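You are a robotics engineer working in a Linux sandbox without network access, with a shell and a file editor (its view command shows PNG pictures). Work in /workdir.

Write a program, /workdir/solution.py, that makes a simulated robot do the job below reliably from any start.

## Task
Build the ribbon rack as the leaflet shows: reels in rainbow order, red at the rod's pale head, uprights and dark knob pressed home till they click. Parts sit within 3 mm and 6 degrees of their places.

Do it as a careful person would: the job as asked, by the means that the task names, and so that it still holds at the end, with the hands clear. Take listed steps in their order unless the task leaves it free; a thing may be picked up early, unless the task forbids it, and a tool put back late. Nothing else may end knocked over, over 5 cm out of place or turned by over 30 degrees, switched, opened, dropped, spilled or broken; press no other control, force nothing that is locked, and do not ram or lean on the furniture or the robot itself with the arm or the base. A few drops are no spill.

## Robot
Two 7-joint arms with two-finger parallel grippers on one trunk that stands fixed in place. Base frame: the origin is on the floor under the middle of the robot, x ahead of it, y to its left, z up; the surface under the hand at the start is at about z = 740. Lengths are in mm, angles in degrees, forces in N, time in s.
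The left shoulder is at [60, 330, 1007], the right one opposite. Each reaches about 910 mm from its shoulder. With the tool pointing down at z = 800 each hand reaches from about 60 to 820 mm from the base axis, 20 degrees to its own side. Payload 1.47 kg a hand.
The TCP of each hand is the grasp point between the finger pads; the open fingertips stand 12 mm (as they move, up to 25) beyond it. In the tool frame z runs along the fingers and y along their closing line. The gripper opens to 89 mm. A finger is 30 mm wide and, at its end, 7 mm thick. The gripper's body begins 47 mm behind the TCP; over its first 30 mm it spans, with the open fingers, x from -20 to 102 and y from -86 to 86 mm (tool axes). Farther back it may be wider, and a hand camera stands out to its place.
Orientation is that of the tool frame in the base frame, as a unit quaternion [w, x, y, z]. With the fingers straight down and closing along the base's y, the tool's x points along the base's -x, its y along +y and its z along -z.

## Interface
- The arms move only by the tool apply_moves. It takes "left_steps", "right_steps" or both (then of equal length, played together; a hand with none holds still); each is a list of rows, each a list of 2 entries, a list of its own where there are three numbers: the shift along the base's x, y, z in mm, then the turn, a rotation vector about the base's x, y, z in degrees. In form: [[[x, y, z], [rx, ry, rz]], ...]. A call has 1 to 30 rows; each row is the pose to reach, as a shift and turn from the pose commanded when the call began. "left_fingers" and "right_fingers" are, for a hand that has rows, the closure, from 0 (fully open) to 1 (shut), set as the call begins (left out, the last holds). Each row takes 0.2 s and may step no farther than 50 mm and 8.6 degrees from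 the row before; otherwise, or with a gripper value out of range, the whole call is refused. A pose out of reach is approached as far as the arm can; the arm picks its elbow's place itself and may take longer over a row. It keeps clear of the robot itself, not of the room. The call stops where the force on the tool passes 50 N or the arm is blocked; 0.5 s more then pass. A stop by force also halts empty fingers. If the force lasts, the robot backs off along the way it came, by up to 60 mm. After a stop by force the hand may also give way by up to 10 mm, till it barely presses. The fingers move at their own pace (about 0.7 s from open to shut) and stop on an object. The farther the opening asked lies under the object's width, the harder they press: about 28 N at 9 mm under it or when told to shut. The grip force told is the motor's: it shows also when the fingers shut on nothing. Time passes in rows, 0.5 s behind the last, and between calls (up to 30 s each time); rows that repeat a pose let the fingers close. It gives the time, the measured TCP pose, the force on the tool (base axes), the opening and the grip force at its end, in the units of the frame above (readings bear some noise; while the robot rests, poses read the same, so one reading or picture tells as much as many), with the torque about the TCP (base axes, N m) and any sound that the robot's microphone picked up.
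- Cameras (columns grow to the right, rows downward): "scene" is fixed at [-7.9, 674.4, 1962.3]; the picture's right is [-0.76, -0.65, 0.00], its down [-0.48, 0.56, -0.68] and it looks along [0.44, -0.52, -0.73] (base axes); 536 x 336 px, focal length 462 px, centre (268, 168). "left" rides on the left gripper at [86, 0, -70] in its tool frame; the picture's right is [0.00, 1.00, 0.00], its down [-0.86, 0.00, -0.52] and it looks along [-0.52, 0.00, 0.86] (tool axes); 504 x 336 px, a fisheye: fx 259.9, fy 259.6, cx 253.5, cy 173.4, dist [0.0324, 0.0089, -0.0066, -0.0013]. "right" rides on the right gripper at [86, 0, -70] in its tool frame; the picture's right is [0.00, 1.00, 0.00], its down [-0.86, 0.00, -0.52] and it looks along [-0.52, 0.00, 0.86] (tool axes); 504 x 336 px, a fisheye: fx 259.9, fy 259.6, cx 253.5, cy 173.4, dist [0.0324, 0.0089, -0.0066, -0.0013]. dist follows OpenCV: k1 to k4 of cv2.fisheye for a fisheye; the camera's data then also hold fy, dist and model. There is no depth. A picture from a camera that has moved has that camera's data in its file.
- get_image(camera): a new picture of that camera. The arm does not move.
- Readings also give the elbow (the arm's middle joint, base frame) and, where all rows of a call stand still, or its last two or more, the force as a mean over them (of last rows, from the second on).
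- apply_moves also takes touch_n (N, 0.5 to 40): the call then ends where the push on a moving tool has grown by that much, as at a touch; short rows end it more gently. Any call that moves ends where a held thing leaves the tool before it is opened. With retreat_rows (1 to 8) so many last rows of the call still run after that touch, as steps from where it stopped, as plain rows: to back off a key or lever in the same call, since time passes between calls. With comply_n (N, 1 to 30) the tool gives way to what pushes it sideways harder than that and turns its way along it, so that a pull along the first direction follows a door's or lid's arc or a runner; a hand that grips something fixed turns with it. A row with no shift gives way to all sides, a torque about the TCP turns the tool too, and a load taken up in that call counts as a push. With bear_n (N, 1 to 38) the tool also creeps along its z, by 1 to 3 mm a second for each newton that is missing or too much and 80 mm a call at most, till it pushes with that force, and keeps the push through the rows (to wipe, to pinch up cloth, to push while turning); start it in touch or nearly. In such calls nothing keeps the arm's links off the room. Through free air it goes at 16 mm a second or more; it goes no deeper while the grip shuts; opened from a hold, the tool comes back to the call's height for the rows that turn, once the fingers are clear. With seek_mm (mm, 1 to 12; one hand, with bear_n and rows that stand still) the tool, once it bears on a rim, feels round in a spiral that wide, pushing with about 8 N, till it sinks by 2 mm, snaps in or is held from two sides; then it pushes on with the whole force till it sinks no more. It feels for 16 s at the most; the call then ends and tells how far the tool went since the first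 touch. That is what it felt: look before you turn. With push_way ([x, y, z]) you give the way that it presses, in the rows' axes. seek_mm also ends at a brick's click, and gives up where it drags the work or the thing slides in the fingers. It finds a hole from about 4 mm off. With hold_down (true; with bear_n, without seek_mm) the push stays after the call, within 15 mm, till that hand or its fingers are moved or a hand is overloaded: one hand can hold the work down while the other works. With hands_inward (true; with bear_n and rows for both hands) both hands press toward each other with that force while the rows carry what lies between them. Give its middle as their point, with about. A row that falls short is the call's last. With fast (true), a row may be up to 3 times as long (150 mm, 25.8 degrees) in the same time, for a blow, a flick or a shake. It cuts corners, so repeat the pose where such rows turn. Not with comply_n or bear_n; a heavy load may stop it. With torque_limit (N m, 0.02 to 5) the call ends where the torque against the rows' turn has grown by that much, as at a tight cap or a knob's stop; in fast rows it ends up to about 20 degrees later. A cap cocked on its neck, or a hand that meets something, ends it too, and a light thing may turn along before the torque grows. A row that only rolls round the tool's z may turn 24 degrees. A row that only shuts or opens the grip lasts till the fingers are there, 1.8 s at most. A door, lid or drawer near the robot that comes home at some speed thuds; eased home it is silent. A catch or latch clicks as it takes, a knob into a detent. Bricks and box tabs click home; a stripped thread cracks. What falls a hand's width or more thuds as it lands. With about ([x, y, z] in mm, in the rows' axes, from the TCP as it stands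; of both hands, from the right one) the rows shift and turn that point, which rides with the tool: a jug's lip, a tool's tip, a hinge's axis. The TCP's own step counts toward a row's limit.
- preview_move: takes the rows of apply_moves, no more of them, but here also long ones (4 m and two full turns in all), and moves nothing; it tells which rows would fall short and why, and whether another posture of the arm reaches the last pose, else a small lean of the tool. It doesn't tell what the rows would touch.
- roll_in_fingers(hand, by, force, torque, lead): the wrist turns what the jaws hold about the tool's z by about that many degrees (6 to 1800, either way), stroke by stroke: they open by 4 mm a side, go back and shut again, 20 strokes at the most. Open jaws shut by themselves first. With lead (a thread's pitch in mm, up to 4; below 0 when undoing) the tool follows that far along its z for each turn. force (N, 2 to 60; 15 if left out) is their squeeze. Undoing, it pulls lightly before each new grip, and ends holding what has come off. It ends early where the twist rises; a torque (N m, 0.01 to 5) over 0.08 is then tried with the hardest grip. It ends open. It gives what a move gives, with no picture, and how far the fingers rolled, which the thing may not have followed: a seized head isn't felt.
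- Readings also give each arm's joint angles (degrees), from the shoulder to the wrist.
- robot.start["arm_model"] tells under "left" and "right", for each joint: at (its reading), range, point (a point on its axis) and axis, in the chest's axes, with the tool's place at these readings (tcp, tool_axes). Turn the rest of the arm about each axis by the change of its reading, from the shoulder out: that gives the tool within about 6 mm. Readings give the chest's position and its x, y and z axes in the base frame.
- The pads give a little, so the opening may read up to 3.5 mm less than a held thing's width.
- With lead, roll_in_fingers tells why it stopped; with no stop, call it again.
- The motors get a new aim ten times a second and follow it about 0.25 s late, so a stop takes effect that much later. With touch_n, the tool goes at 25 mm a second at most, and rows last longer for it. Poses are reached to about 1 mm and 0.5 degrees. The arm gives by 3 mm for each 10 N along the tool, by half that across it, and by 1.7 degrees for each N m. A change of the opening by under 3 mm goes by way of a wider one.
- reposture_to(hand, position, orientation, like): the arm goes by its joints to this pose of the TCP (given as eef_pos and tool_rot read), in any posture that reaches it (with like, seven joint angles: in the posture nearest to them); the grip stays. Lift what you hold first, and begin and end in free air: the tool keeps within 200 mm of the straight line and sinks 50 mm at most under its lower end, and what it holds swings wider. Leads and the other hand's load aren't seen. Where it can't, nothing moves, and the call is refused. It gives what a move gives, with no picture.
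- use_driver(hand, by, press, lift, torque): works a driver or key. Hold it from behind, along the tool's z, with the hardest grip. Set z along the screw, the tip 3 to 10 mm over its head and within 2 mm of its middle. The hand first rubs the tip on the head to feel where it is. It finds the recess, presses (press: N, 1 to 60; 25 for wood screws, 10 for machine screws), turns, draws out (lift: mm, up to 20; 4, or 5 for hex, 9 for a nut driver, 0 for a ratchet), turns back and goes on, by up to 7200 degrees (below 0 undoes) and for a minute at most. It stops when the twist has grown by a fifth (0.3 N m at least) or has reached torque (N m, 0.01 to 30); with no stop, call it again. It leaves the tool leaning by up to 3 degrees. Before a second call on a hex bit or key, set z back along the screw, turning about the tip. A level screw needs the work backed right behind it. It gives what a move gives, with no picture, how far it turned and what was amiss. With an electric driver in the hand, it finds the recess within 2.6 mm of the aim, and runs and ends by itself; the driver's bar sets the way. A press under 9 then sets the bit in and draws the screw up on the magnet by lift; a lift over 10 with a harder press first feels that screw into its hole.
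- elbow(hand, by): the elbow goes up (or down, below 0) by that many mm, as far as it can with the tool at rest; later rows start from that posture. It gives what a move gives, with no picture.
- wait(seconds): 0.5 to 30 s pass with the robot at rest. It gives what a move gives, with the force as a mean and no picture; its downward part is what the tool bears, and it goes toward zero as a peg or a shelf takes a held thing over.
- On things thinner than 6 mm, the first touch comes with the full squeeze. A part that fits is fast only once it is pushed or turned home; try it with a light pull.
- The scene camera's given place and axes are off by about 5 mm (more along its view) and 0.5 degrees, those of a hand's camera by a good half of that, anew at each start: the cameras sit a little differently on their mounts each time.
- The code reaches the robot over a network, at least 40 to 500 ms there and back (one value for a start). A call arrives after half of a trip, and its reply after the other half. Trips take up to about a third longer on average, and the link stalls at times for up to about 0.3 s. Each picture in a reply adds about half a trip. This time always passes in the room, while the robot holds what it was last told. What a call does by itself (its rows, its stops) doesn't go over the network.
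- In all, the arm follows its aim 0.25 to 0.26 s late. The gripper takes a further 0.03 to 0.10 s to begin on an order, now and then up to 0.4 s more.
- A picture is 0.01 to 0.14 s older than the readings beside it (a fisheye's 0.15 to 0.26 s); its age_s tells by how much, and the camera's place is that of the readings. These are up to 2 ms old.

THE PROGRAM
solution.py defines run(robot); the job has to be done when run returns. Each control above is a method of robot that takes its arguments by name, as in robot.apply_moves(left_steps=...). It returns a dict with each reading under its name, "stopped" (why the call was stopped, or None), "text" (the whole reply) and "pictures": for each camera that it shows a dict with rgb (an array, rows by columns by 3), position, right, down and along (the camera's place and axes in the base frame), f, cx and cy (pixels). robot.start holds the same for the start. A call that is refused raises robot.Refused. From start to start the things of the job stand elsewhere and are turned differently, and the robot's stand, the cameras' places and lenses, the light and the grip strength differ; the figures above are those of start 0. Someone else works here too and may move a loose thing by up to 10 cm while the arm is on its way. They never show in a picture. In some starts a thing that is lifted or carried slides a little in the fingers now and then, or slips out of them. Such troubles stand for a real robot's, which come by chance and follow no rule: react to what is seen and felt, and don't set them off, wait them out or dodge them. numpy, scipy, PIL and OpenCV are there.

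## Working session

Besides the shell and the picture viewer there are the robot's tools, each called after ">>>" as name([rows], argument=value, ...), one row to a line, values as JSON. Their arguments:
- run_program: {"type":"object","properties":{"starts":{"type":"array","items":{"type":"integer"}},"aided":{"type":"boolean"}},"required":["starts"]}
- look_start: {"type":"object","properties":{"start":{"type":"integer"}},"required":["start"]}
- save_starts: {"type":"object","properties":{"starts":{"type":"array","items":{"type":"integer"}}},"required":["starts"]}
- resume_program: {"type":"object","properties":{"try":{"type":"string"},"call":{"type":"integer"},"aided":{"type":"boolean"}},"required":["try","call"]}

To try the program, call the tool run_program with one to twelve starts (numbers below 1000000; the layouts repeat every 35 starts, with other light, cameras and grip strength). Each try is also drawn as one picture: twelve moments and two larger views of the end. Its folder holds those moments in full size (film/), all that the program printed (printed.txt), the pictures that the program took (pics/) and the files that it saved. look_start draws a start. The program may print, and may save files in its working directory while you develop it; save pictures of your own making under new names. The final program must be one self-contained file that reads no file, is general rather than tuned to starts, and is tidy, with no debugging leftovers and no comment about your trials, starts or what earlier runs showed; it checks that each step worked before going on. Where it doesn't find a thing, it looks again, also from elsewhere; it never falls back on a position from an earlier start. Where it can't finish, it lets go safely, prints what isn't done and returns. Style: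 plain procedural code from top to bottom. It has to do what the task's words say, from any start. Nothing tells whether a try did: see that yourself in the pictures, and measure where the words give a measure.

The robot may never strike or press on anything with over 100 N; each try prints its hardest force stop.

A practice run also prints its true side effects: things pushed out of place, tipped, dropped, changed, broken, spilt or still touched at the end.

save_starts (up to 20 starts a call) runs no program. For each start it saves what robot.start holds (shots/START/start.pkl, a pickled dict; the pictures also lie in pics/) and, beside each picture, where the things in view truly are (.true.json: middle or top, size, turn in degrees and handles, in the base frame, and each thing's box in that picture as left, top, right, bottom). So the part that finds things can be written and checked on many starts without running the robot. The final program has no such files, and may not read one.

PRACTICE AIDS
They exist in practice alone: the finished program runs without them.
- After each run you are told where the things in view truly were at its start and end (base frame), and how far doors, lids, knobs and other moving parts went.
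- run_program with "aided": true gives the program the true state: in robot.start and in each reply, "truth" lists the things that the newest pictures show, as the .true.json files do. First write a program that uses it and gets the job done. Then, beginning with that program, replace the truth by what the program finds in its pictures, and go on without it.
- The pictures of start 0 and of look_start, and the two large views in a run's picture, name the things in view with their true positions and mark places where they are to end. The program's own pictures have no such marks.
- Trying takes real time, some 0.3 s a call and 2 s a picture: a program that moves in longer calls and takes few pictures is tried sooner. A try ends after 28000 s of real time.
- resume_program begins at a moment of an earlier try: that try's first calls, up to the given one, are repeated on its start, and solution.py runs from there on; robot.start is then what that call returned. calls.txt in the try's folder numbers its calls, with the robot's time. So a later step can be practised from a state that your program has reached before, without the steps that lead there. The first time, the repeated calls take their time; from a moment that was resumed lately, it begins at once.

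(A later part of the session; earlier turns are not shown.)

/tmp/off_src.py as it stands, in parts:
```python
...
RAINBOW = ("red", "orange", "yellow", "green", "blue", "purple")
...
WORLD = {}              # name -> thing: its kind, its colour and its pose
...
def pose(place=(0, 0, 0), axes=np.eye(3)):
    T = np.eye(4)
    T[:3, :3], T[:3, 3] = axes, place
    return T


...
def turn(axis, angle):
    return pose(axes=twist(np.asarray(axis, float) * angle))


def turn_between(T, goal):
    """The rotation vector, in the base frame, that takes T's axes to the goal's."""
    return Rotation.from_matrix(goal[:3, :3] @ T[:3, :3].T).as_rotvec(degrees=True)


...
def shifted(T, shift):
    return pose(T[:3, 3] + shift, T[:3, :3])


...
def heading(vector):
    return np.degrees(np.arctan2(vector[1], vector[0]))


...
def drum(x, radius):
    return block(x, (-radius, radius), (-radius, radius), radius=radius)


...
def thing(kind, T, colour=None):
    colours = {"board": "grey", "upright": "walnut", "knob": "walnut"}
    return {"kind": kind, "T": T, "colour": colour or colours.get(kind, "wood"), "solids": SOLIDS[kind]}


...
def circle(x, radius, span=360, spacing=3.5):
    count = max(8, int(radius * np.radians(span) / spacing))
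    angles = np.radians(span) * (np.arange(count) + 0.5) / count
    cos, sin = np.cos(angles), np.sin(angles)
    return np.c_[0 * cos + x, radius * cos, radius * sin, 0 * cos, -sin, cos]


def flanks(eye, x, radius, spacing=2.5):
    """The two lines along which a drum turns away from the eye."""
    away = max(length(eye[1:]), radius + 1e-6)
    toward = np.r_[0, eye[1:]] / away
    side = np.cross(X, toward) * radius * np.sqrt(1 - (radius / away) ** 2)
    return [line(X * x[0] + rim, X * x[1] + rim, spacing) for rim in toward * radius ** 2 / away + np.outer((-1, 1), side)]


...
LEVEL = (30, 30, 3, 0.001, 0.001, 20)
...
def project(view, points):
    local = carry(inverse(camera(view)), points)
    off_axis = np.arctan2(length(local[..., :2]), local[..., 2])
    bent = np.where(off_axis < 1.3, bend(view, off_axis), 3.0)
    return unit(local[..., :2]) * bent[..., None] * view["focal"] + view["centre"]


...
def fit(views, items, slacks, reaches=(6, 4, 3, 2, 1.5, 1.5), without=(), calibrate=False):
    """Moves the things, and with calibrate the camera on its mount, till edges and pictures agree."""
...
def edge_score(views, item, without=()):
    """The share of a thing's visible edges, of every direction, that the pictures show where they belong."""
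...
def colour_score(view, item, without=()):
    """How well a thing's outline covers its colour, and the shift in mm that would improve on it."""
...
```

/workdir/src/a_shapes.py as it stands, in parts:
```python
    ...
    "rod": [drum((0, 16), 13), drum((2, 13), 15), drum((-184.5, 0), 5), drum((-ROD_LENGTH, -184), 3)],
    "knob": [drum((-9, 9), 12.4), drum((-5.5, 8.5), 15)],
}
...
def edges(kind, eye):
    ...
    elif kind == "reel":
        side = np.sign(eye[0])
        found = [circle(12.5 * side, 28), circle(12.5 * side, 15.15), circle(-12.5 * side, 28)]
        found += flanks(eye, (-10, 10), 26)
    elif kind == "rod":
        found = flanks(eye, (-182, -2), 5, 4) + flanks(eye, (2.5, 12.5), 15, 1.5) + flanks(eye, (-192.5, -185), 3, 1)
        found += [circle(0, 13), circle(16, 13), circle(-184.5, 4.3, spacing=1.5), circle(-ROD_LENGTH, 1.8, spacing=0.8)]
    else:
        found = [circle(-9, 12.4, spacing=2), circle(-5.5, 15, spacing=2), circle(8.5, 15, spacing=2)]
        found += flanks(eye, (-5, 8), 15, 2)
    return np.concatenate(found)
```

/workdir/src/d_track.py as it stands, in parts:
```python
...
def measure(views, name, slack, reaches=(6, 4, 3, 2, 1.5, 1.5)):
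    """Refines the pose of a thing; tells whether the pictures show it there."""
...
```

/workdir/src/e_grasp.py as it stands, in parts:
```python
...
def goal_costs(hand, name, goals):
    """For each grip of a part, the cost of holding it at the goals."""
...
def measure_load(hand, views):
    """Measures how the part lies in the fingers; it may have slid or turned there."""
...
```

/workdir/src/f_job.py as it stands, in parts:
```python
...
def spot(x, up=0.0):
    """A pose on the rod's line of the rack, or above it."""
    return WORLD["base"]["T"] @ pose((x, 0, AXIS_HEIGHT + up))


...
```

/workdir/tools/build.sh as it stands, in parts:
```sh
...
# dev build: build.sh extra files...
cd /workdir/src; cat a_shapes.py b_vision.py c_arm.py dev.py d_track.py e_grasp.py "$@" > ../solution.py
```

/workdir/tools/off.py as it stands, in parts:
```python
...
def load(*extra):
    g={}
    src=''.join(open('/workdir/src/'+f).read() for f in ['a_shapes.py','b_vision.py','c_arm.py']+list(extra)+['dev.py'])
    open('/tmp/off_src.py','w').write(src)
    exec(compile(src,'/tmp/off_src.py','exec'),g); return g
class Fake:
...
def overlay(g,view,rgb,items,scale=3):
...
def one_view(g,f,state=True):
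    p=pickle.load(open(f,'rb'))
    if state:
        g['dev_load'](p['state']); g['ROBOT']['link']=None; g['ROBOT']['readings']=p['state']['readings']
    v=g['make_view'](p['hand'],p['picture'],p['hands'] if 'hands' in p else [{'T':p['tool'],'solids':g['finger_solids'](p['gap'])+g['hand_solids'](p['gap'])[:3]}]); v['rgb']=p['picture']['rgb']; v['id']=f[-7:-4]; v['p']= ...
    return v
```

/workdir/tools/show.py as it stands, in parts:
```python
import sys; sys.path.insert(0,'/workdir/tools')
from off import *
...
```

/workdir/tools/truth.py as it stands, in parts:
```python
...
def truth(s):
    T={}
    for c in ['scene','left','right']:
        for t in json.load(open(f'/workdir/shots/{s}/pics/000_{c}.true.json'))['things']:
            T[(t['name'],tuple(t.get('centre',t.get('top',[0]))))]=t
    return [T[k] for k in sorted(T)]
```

View /workdir/v/a.png

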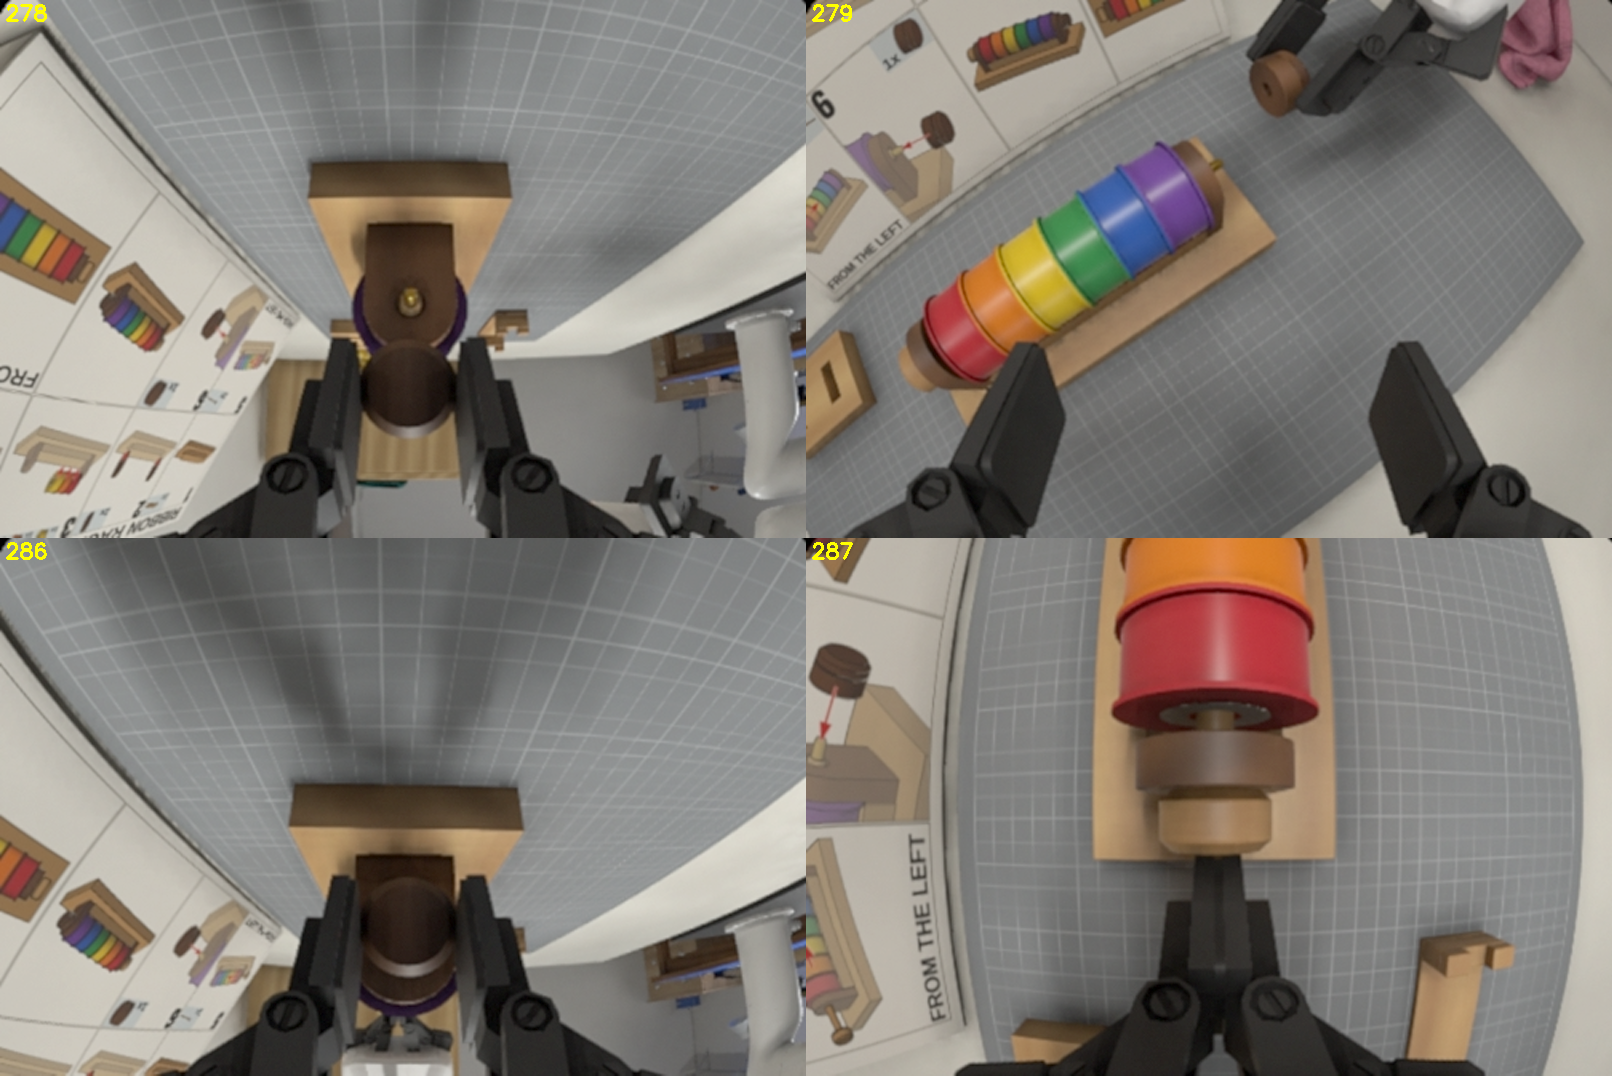

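```bash
cd /workdir; cat > /tmp/a.py <<'E'
import sys; sys.path.insert(0,'/workdir/tools')
from off import *
import numpy as np,cv2
g=load('d_track.py','e_grasp.py','f_job.py'); globals().update({k:v for k,v in g.items() if k not in('load',)})
vs=[one_view(g,'/workdir/runs/014_start8/v%03d.pkl'%n) for n in (278,279)]
g['note']=print
print([ (t['name'],t.get('middle')) for t in vs[1]['p']['truth'] if 'knob' in t['name']], WORLD['knob']['T'][:3,3])
measure(vs,'base',LEVEL)
def crops():
    out=[]
    for v in vs:
        im=overlay(g,v,v['rgb'],[WORLD['knob']],6); c=(project(v,WORLD['knob']['T'][:3,3])*6).astype(int); c=np.maximum(c,220)
        out.append(im[c[1]-220:c[1]+220,c[0]-220:c[0]+220])
    return out
a=crops()
it=dict(WORLD['knob']); fit(vs,[it],[(8,8,8,5,5,5)],(8,5,3,2,1.5,1.5),['knob']); print(it['T'][:3,3]-WORLD['knob']['T'][:3,3],turn_between(WORLD['knob']['T'],it['T']),edge_score(vs,it,['knob']),[colour_score(v,it,['knob'])[0] for v in vs])
measure_load('right',vs); print(WORLD['knob']['T'][:3,3])
cv2.imwrite('/workdir/v/a.png',np.hstack(a+crops()))
E
python3 /tmp/a.py
```

```text
[('walnut end knob', None)] [664.97 -88.08 853.11]
measure base q 0.83 by [-0.13 -0.13 -0.21] [ 0.    0.   -0.23]
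[-0.04 -2.93 -2.34] [ 4.42 -0.17  1.4 ] 0.43055527591504306 [np.float64(0.8835904628330996), np.float64(0.8714859437751004)]
load knob q 0.65 21 by [ 0.2  -2.92 -2.03] [ 8.39  0.13 -1.89]
[665.17 -90.99 851.07]
```

View /workdir/v/a.png

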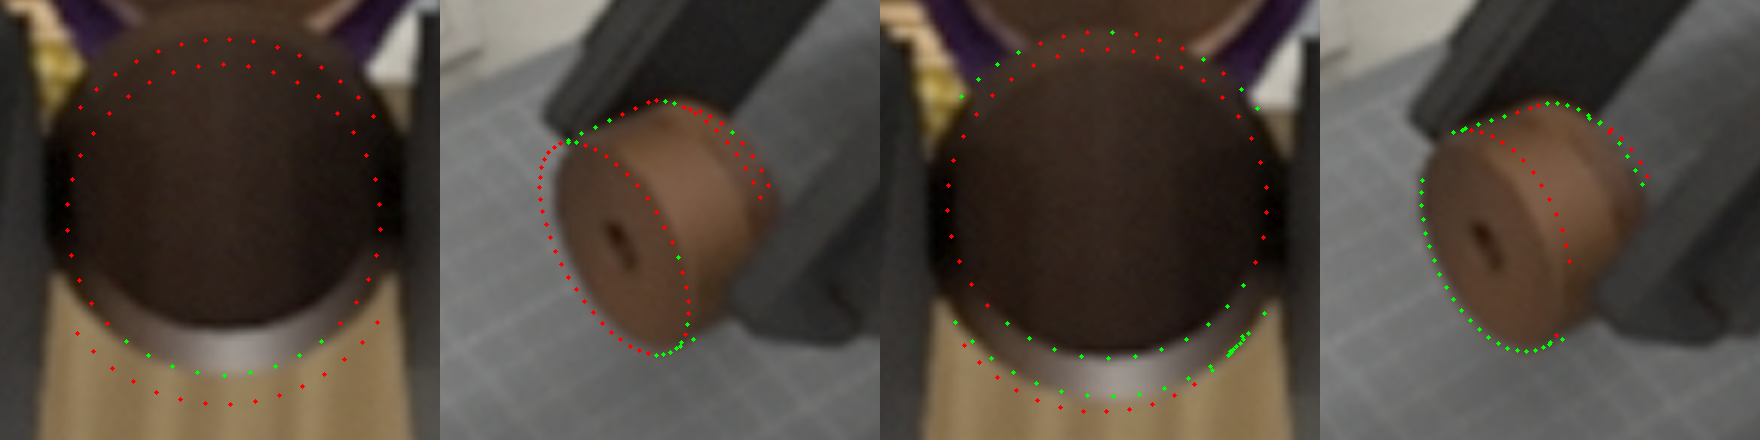

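```bash
cd /workdir; cat > /tmp/a.py <<'E'
import sys; sys.path.insert(0,'/workdir/tools')
from off import *
import numpy as np,cv2
g=load('d_track.py','e_grasp.py','f_job.py'); globals().update({k:v for k,v in g.items() if k not in('load',)})
vs=[one_view(g,'/workdir/runs/014_start8/v%03d.pkl'%n) for n in (278,279)]
g['note']=print
print([t for t in vs[1]['p']['truth'] if 'knob' in t['name']], WORLD['knob']['T'][:3,3])
old=g['edges']; P=dict(r1=12.4,x1=-5.5,x2=7.5,r2=13.5,h=3.2,L=9,R=15)
def edges2(kind,eye):
    if kind!='knob': return old(kind,eye)
    f=[circle(-P['L'],P['r1'],spacing=2),circle(P['x1'],P['R'],spacing=2),circle(P['x2'],P['R'],spacing=2),circle(P['L'],P['r2'],spacing=2),circle(P['L'],P['h'],spacing=1)]+flanks(eye,(-5,7),P['R'],2)
    return np.concatenate(f)
g['edges']=edges2
K=WORLD['knob']['T']
def trial():
    WORLD['knob']['solids']=[drum((-P['L'],P['L']),min(P['r1'],P['r2'])),drum((P['x1'],P['x2']),P['R'])]
    it=dict(WORLD['knob'],T=shifted(K,(0,-2.5,-2))); fit(vs,[it],[(8,8,8,5,5,5)],(4,3,2,1.5,1.5),['knob']); return edge_score(vs,it,['knob']),it
best=trial()[0]
for rnd in range(4):
    for k in P:
        for d in (.5,-.5,.25,-.25,1,-1):
            P[k]+=d; s=trial()[0]
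            if s>best+.002: best=s
            else: P[k]-=d
    print(best,P)
s,it=trial(); print(it['T'][:3,3]-K[:3,3],turn_between(K,it['T']),it['T'][:3,3]); WORLD['knob']=it
out=[]
for v in vs:
    im=overlay(g,v,v['rgb'],[WORLD['knob']],7); c=(project(v,WORLD['knob']['T'][:3,3])*7).astype(int); c=np.maximum(c,250)
    out.append(im[c[1]-250:c[1]+250,c[0]-250:c[0]+250])
cv2.imwrite('/workdir/v/a.png',np.hstack(out))
E
python3 /tmp/a.py
```

```text
[{'name': 'walnut end knob', 'centre': [665.0, -89.0, 851.0], 'size': [30.0, 30.0, 18.0], 'yaw': 1.0, 'tilt': 93, 'foot_top_z': [829.0, 872.0]}] [664.97 -88.08 853.11]
0.5014268747344062 {'r1': 12.15, 'x1': -6.0, 'x2': 8.0, 'r2': 14.0, 'h': 3.2, 'L': 9.0, 'R': 15.0}
0.5066852610927424 {'r1': 12.15, 'x1': -6.0, 'x2': 9.0, 'r2': 14.0, 'h': 3.45, 'L': 9.0, 'R': 15.0}
0.5348035421719264 {'r1': 11.9, 'x1': -6.0, 'x2': 9.0, 'r2': 14.5, 'h': 3.45, 'L': 9.0, 'R': 15.0}
0.5348035421719264 {'r1': 11.9, 'x1': -6.0, 'x2': 9.0, 'r2': 14.5, 'h': 3.45, 'L': 9.0, 'R': 15.0}
[ 0.34 -2.87 -2.44] [ 2.14 -0.01 -2.24] [665.31 -90.95 850.67]
```

View /workdir/v/a.png

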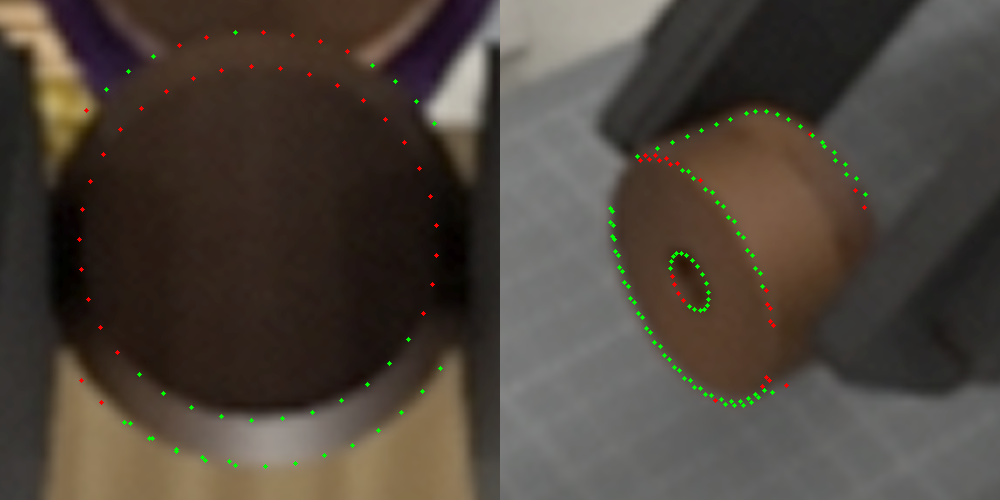

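```bash
cd /workdir; nproc; python3 - <<'E'
p='src/a_shapes.py'; s=open(p).read()
s=s.replace('"knob": [drum((-9, 9), 12.4), drum((-5.5, 8.5), 15)]','"knob": [drum((-9, 9), 12), drum((-6, 9), 15)]')
s=s.replace('''        found = [circle(-9, 12.4, spacing=2), circle(-5.5, 15, spacing=2), circle(8.5, 15, spacing=2)]
        found += flanks(eye, (-5, 8), 15, 2)''','''        found = [circle(-9, 12, spacing=2), circle(-6, 15, spacing=2), circle(9, 14.9, spacing=2), circle(9, 3.4, spacing=1)]
        found += flanks(eye, (-5.5, 8.5), 15, 2)''')
open(p,'w').write(s)
E
cat tools/truth.py; ls shots | tr '\n' ' '; ls shots/5 shots/5/pics; python3 -c "
import json;d=json.load(open('shots/5/pics/000_scene.true.json'));print(d if not isinstance(d,list) else d[:3])" | cut -c1-900
```

```text
2
import json,pickle
def truth(s):
    T={}
    for c in ['scene','left','right']:
        for t in json.load(open(f'/workdir/shots/{s}/pics/000_{c}.true.json'))['things']:
            T[(t['name'],tuple(t.get('centre',t.get('top',[0]))))]=t
    return [T[k] for k in sorted(T)]
0 1 10 11 12 13 14 15 16 17 18 19 2 20 21 22 23 24 25 26 27 28 29 3 30 31 32 33 34 4 5 6 7 8 9 shots/5:
pics
start.pkl

shots/5/pics:
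000_left.json
000_left.png
000_left.true.json
000_right.json
000_right.png
000_right.true.json
000_scene.json
000_scene.png
000_scene.true.json
{'time_s': 0.0, 'things': [{'name': 'ribbon rack base', 'centre': [659.0, 28.0, 769.0], 'size': [230.0, 90.0, 39.0], 'yaw': 5.0, 'tilt': 0, 'foot_top_z': [749.0, 788.0], 'box': [260, 118, 326, 225]}, {'name': 'ribbon rod', 'centre': [552.0, 311.0, 774.0], 'size': [30.0, 30.0, 211.0], 'yaw': 0.0, 'tilt': 90, 'foot_top_z': [756.0, 792.0], 'box': [117, 229, 196, 250]}, {'name': 'red ribbon reel', 'centre': [636.0, -246.0, 761.0], 'size': [56.0, 56.0, 25.0], 'yaw': -90.0, 'tilt': 0, 'foot_top_z': [749.0, 774.0], 'box': [400, 148, 429, 175]}, {'name': 'orange ribbon reel', 'centre': [471.0, 64.0, 761.0], 'size': [56.0, 56.0, 25.0], 'yaw': 101.0, 'tilt': 0, 'foot_top_z': [749.0, 774.0], 'box': [285, 242, 304, 270]}, {'name': 'yellow ribbon reel', 'centre': [723.0, -100.0, 761.0], 'size': [56.0, 56.0, 25.0], 'yaw': -90.0, 'tilt': 0, 'foot_top_z': [749.0, 774.0], 'box': [330, 122, 356, 149]}, {'
```

```bash
cd /workdir; cat > tools/tworld.py <<'E'
import sys; sys.path.insert(0,'/workdir/tools')
from off import *
from truth import truth
import numpy as np
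def tworld(g,s):
    G=type('G',(),g); f=Fake(s); g['connect'](f); W=g['WORLD']; pose,turn,X,Y,Z,thing=[g[k] for k in('pose','turn','X','Y','Z','thing')]
    T={t['name']:t for t in truth(s)}
    lf=T.get('ribbon rack leaflet'); b=T.get('grey project board')
    c=b['centre'] if b else [lf['centre'][0]-268,lf['centre'][1]]
    g['set_room'](thing('board',pose((c[0],c[1],748.7))@turn(Z,90)))
    for n,t in T.items():
        c=t.get('centre'); yaw=t.get('yaw',0)
        if n=='ribbon rack base': W['base']=thing('base',pose((c[0],c[1],748.7))@turn(Z,yaw if np.sin(np.radians(yaw))>0 else yaw+180))
        elif n=='upright holder': W['holder']=thing('holder',pose((c[0],c[1],748.7))@turn(Z,yaw+180))
        elif n=='rod cradle': W['cradle']=thing('cradle',pose((c[0],c[1],748.7))@turn(Z,yaw+180))
        elif 'reel' in n: W[n.split()[0]]=thing('reel',pose(c)@turn(Y,90),n.split()[0])
        elif 'knob' in n: W['knob']=thing('knob',pose(c)@turn(Y,90))
        elif 'shirt' in n: W['heap '+n[:4]]={'kind':'heap','T':pose((c[0],c[1],740)),'colour':'any','solids':[g['block']((-110,110),(-110,110),(0,115))]}
    if 'holder' in W:
        for name,x in(("upright 1",-28),("upright 2",28)): W[name]=dict(thing("upright",W["holder"]["T"]@pose((x,0,58))),on="holder")
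    if 'cradle' in W: W['rod']=dict(thing('rod',W['cradle']['T']@pose((80,0,25.5))),on='cradle')
    return T
E
cat > /tmp/a.py <<'E'
import sys; sys.path.insert(0,'/workdir/tools')
from tworld import *
g=load('d_track.py','e_grasp.py','f_job.py'); globals().update({k:v for k,v in g.items() if k not in('load',)})
g['note']=lambda *a:None
import time
for s in range(35):
    tworld(g,s); B=WORLD['base']['T']; full=dict(WORLD)
    for k in list(WORLD):
        if WORLD[k]['kind'] in('reel','upright','rod','knob'): del WORLD[k]
    out=[]; t=time.time()
    for hand,kind,xs in(('left','upright',[85]),('left','upright',[-85]),('right','reel',[14]),('right','reel',[-65]),('left','rod',[300,173]),('right','knob',[-102,-128])):
        WORLD['p']=thing(kind,pose()); out.append(goal_costs(hand,'p',[spot(x) for x in xs]).min()/len(xs))
    print(s,B[:2,3].round(),round(heading(B[:3,0])),'board',WORLD['board']['T'][:2,3],np.round(out,0),[k for k in('holder','cradle','knob')+RAINBOW if k not in full],'%.1fs'%(time.time()-t))
E
python3 /tmp/a.py
```

```text
Traceback (most recent call last):
  File "/tmp/a.py", line 7, in <module>
    tworld(g,s); B=WORLD['base']['T']; full=dict(WORLD)
    ~~~~~~^^^^^
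  File "/workdir/tools/tworld.py", line 9, in tworld
    c=b['centre'] if b else [lf['centre'][0]-268,lf['centre'][1]]
                             ~~^^^^^^^^^^
TypeError: 'NoneType' object is not subscriptable
```

```bash
cd /workdir; python3 - <<'E'
import sys; sys.path.insert(0,'tools')
from truth import truth
import collections
c=collections.Counter(t['name'] for s in range(35) for t in truth(s)); print(c)
E
```

```text
Counter({'walnut upright': 70, 'blue ribbon reel': 35, 'green ribbon reel': 35, 'orange ribbon reel': 35, 'purple ribbon reel': 35, 'red ribbon reel': 35, 'ribbon rack base': 35, 'ribbon rod': 35, 'walnut end knob': 35, 'yellow ribbon reel': 35, 'grey project board': 31, 'rod cradle': 28, 'pink baby t-shirt': 17, 'upright holder': 17, 'yellow baby t-shirt': 9})
```

```bash
cd /workdir; python3 - <<'E'
p='tools/tworld.py'; s=open(p).read()
s=s.replace("c=b['centre'] if b else [lf['centre'][0]-268,lf['centre'][1]]","c=b['centre'] if b else [623,T['ribbon rack base']['centre'][1]]")
s=s.replace("    if 'holder' in W:\n","""    u=np.array([t['centre'] for t in truth(s) if t['name']=='walnut upright']); u=u[u[:,1].argsort()]
    W['holder']=thing('holder',pose(np.r_[u.mean(0)[:2],748.7])@turn(Z,g['heading'](u[1]-u[0])))
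    r=T['ribbon rod']
    if 'cradle' not in W: W['cradle']=thing('cradle',pose((r['centre'][0],r['centre'][1]+9,748.7))@turn(Z,90+r['yaw']))
    for sd in(1,-1):
        if not any(k.startswith('heap') and (W[k]['T'][1,3]-c0)*sd>0 for k in W): W['heap%d'%sd]={'kind':'heap','T':pose((677,c0+500*sd,740)),'colour':'any','solids':[g['block']((-110,110),(-110,110),(0,115))]}
    if 'holder' in W:\n""")
s=s.replace("    g['set_room']","    c0=c[1]\n    g['set_room']")
open(p,'w').write(s)
E
python3 /tmp/a.py
```

```text
0 [710. -48.] 89 board [623. -48.] [ 3. 19.  1.  1.  1.  1.] [] 1.4s
1 [681.  93.] 105 board [623.  93.] [0. 2. 3. 2. 1. 2.] [] 1.4s
2 [685.  76.] 91 board [623.  50.] [0. 2. 1. 1. 1. 1.] [] 1.4s
3 [663. -50.] 90 board [623. -50.] [0. 3. 1. 1. 1. 1.] [] 1.4s
4 [672.  29.] 75 board [623.  50.] [0. 3. 1. 1. 2. 1.] [] 1.4s
5 [659.  28.] 5 board [623. 100.] [   5.    1.    2.    2. 3922.    2.] [] 1.0s
6 [663.  50.] 90 board [623.  50.] [0. 2. 1. 1. 1. 1.] [] 1.1s
7 [731.  65.] 89 board [623.  50.] [1. 3. 3. 1. 1. 1.] [] 0.8s
8 [663.  50.] 90 board [623.  50.] [0. 2. 1. 1. 1. 1.] [] 1.2s
9 [445. 246.] 89 board [623.  50.] [0. 0. 1. 1. 2. 1.] [] 1.3s
10 [663.  50.] 90 board [623.  50.] [0. 2. 1. 1. 1. 1.] [] 1.0s
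11 [690.  78.] 92 board [623.  50.] [0. 2. 1. 1. 1. 1.] [] 0.9s
12 [663.  50.] 90 board [623.  50.] [0. 2. 1. 1. 1. 1.] [] 0.8s
13 [671.  88.] 71 board [623.  50.] [0. 0. 1. 1. 2. 1.] [] 1.0s
14 [578.  73.] 169 board [623.  73.] [   1.    1. 2000. 2000.    4. 2552.] [] 1.1s
15 [663.  50.] 90 board [623.  50.] [0. 2. 1. 1. 1. 1.] [] 1.2s
16 [707.  96.] 77 board [623. 100.] [0. 3. 1. 1. 2. 1.] [] 1.4s
17 [654.   2.] 180 board [623.  50.] [   1.   14. 2000. 3203.    1. 3742.] [] 1.1s
18 [688. 208.] 103 board [623. 150.] [ 0.  0. 43.  8.  2.  2.] [] 1.4s
19 [663.  50.] 90 board [623.  50.] [0. 2. 1. 1. 1. 1.] [] 1.3s
20 [640.  95.] 91 board [623.  50.] [0. 0. 1. 1. 2. 1.] [] 0.9s
21 [663.  50.] 90 board [623.  50.] [0. 2. 1. 1. 1. 1.] [] 1.4s
22 [705.  33.] 87 board [623.  50.] [0. 3. 1. 1. 1. 1.] [] 1.5s
23 [663.  50.] 90 board [623.  50.] [0. 2. 1. 1. 1. 1.] [] 1.5s
24 [648.  -2.] 81 board [623.   0.] [0. 3. 1. 1. 1. 1.] [] 1.2s
25 [685. 108.] 80 board [623.  50.] [0. 0. 1. 1. 2. 1.] [] 1.7s
26 [663.  50.] 90 board [623.  50.] [0. 2. 1. 1. 1. 1.] [] 1.6s
27 [663.  50.] 90 board [623.  50.] [0. 2. 1. 1. 1. 1.] [] 1.2s
28 [669.  70.] 69 board [623.  50.] [0. 0. 1. 1. 3. 1.] [] 0.8s
29 [678. 194.] 68 board [623. 150.] [0. 0. 1. 1. 4. 1.] [] 1.5s
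30 [681.  23.] 77 board [623.  50.] [0. 3. 1. 1. 2. 1.] [] 1.7s
31 [717.  50.] 89 board [623.  50.] [0. 3. 1. 1. 1. 1.] [] 1.6s
32 [663.  50.] 90 board [623.  50.] [0. 2. 1. 1. 1. 1.] [] 1.1s
33 [598.  84.] 179 board [623.  50.] [   0.    1. 2000. 2000.    2. 3198.] [] 1.5s
34 [684. 159.] 81 board [623. 150.] [0. 0. 1. 1. 2. 1.] [] 1.7s
```

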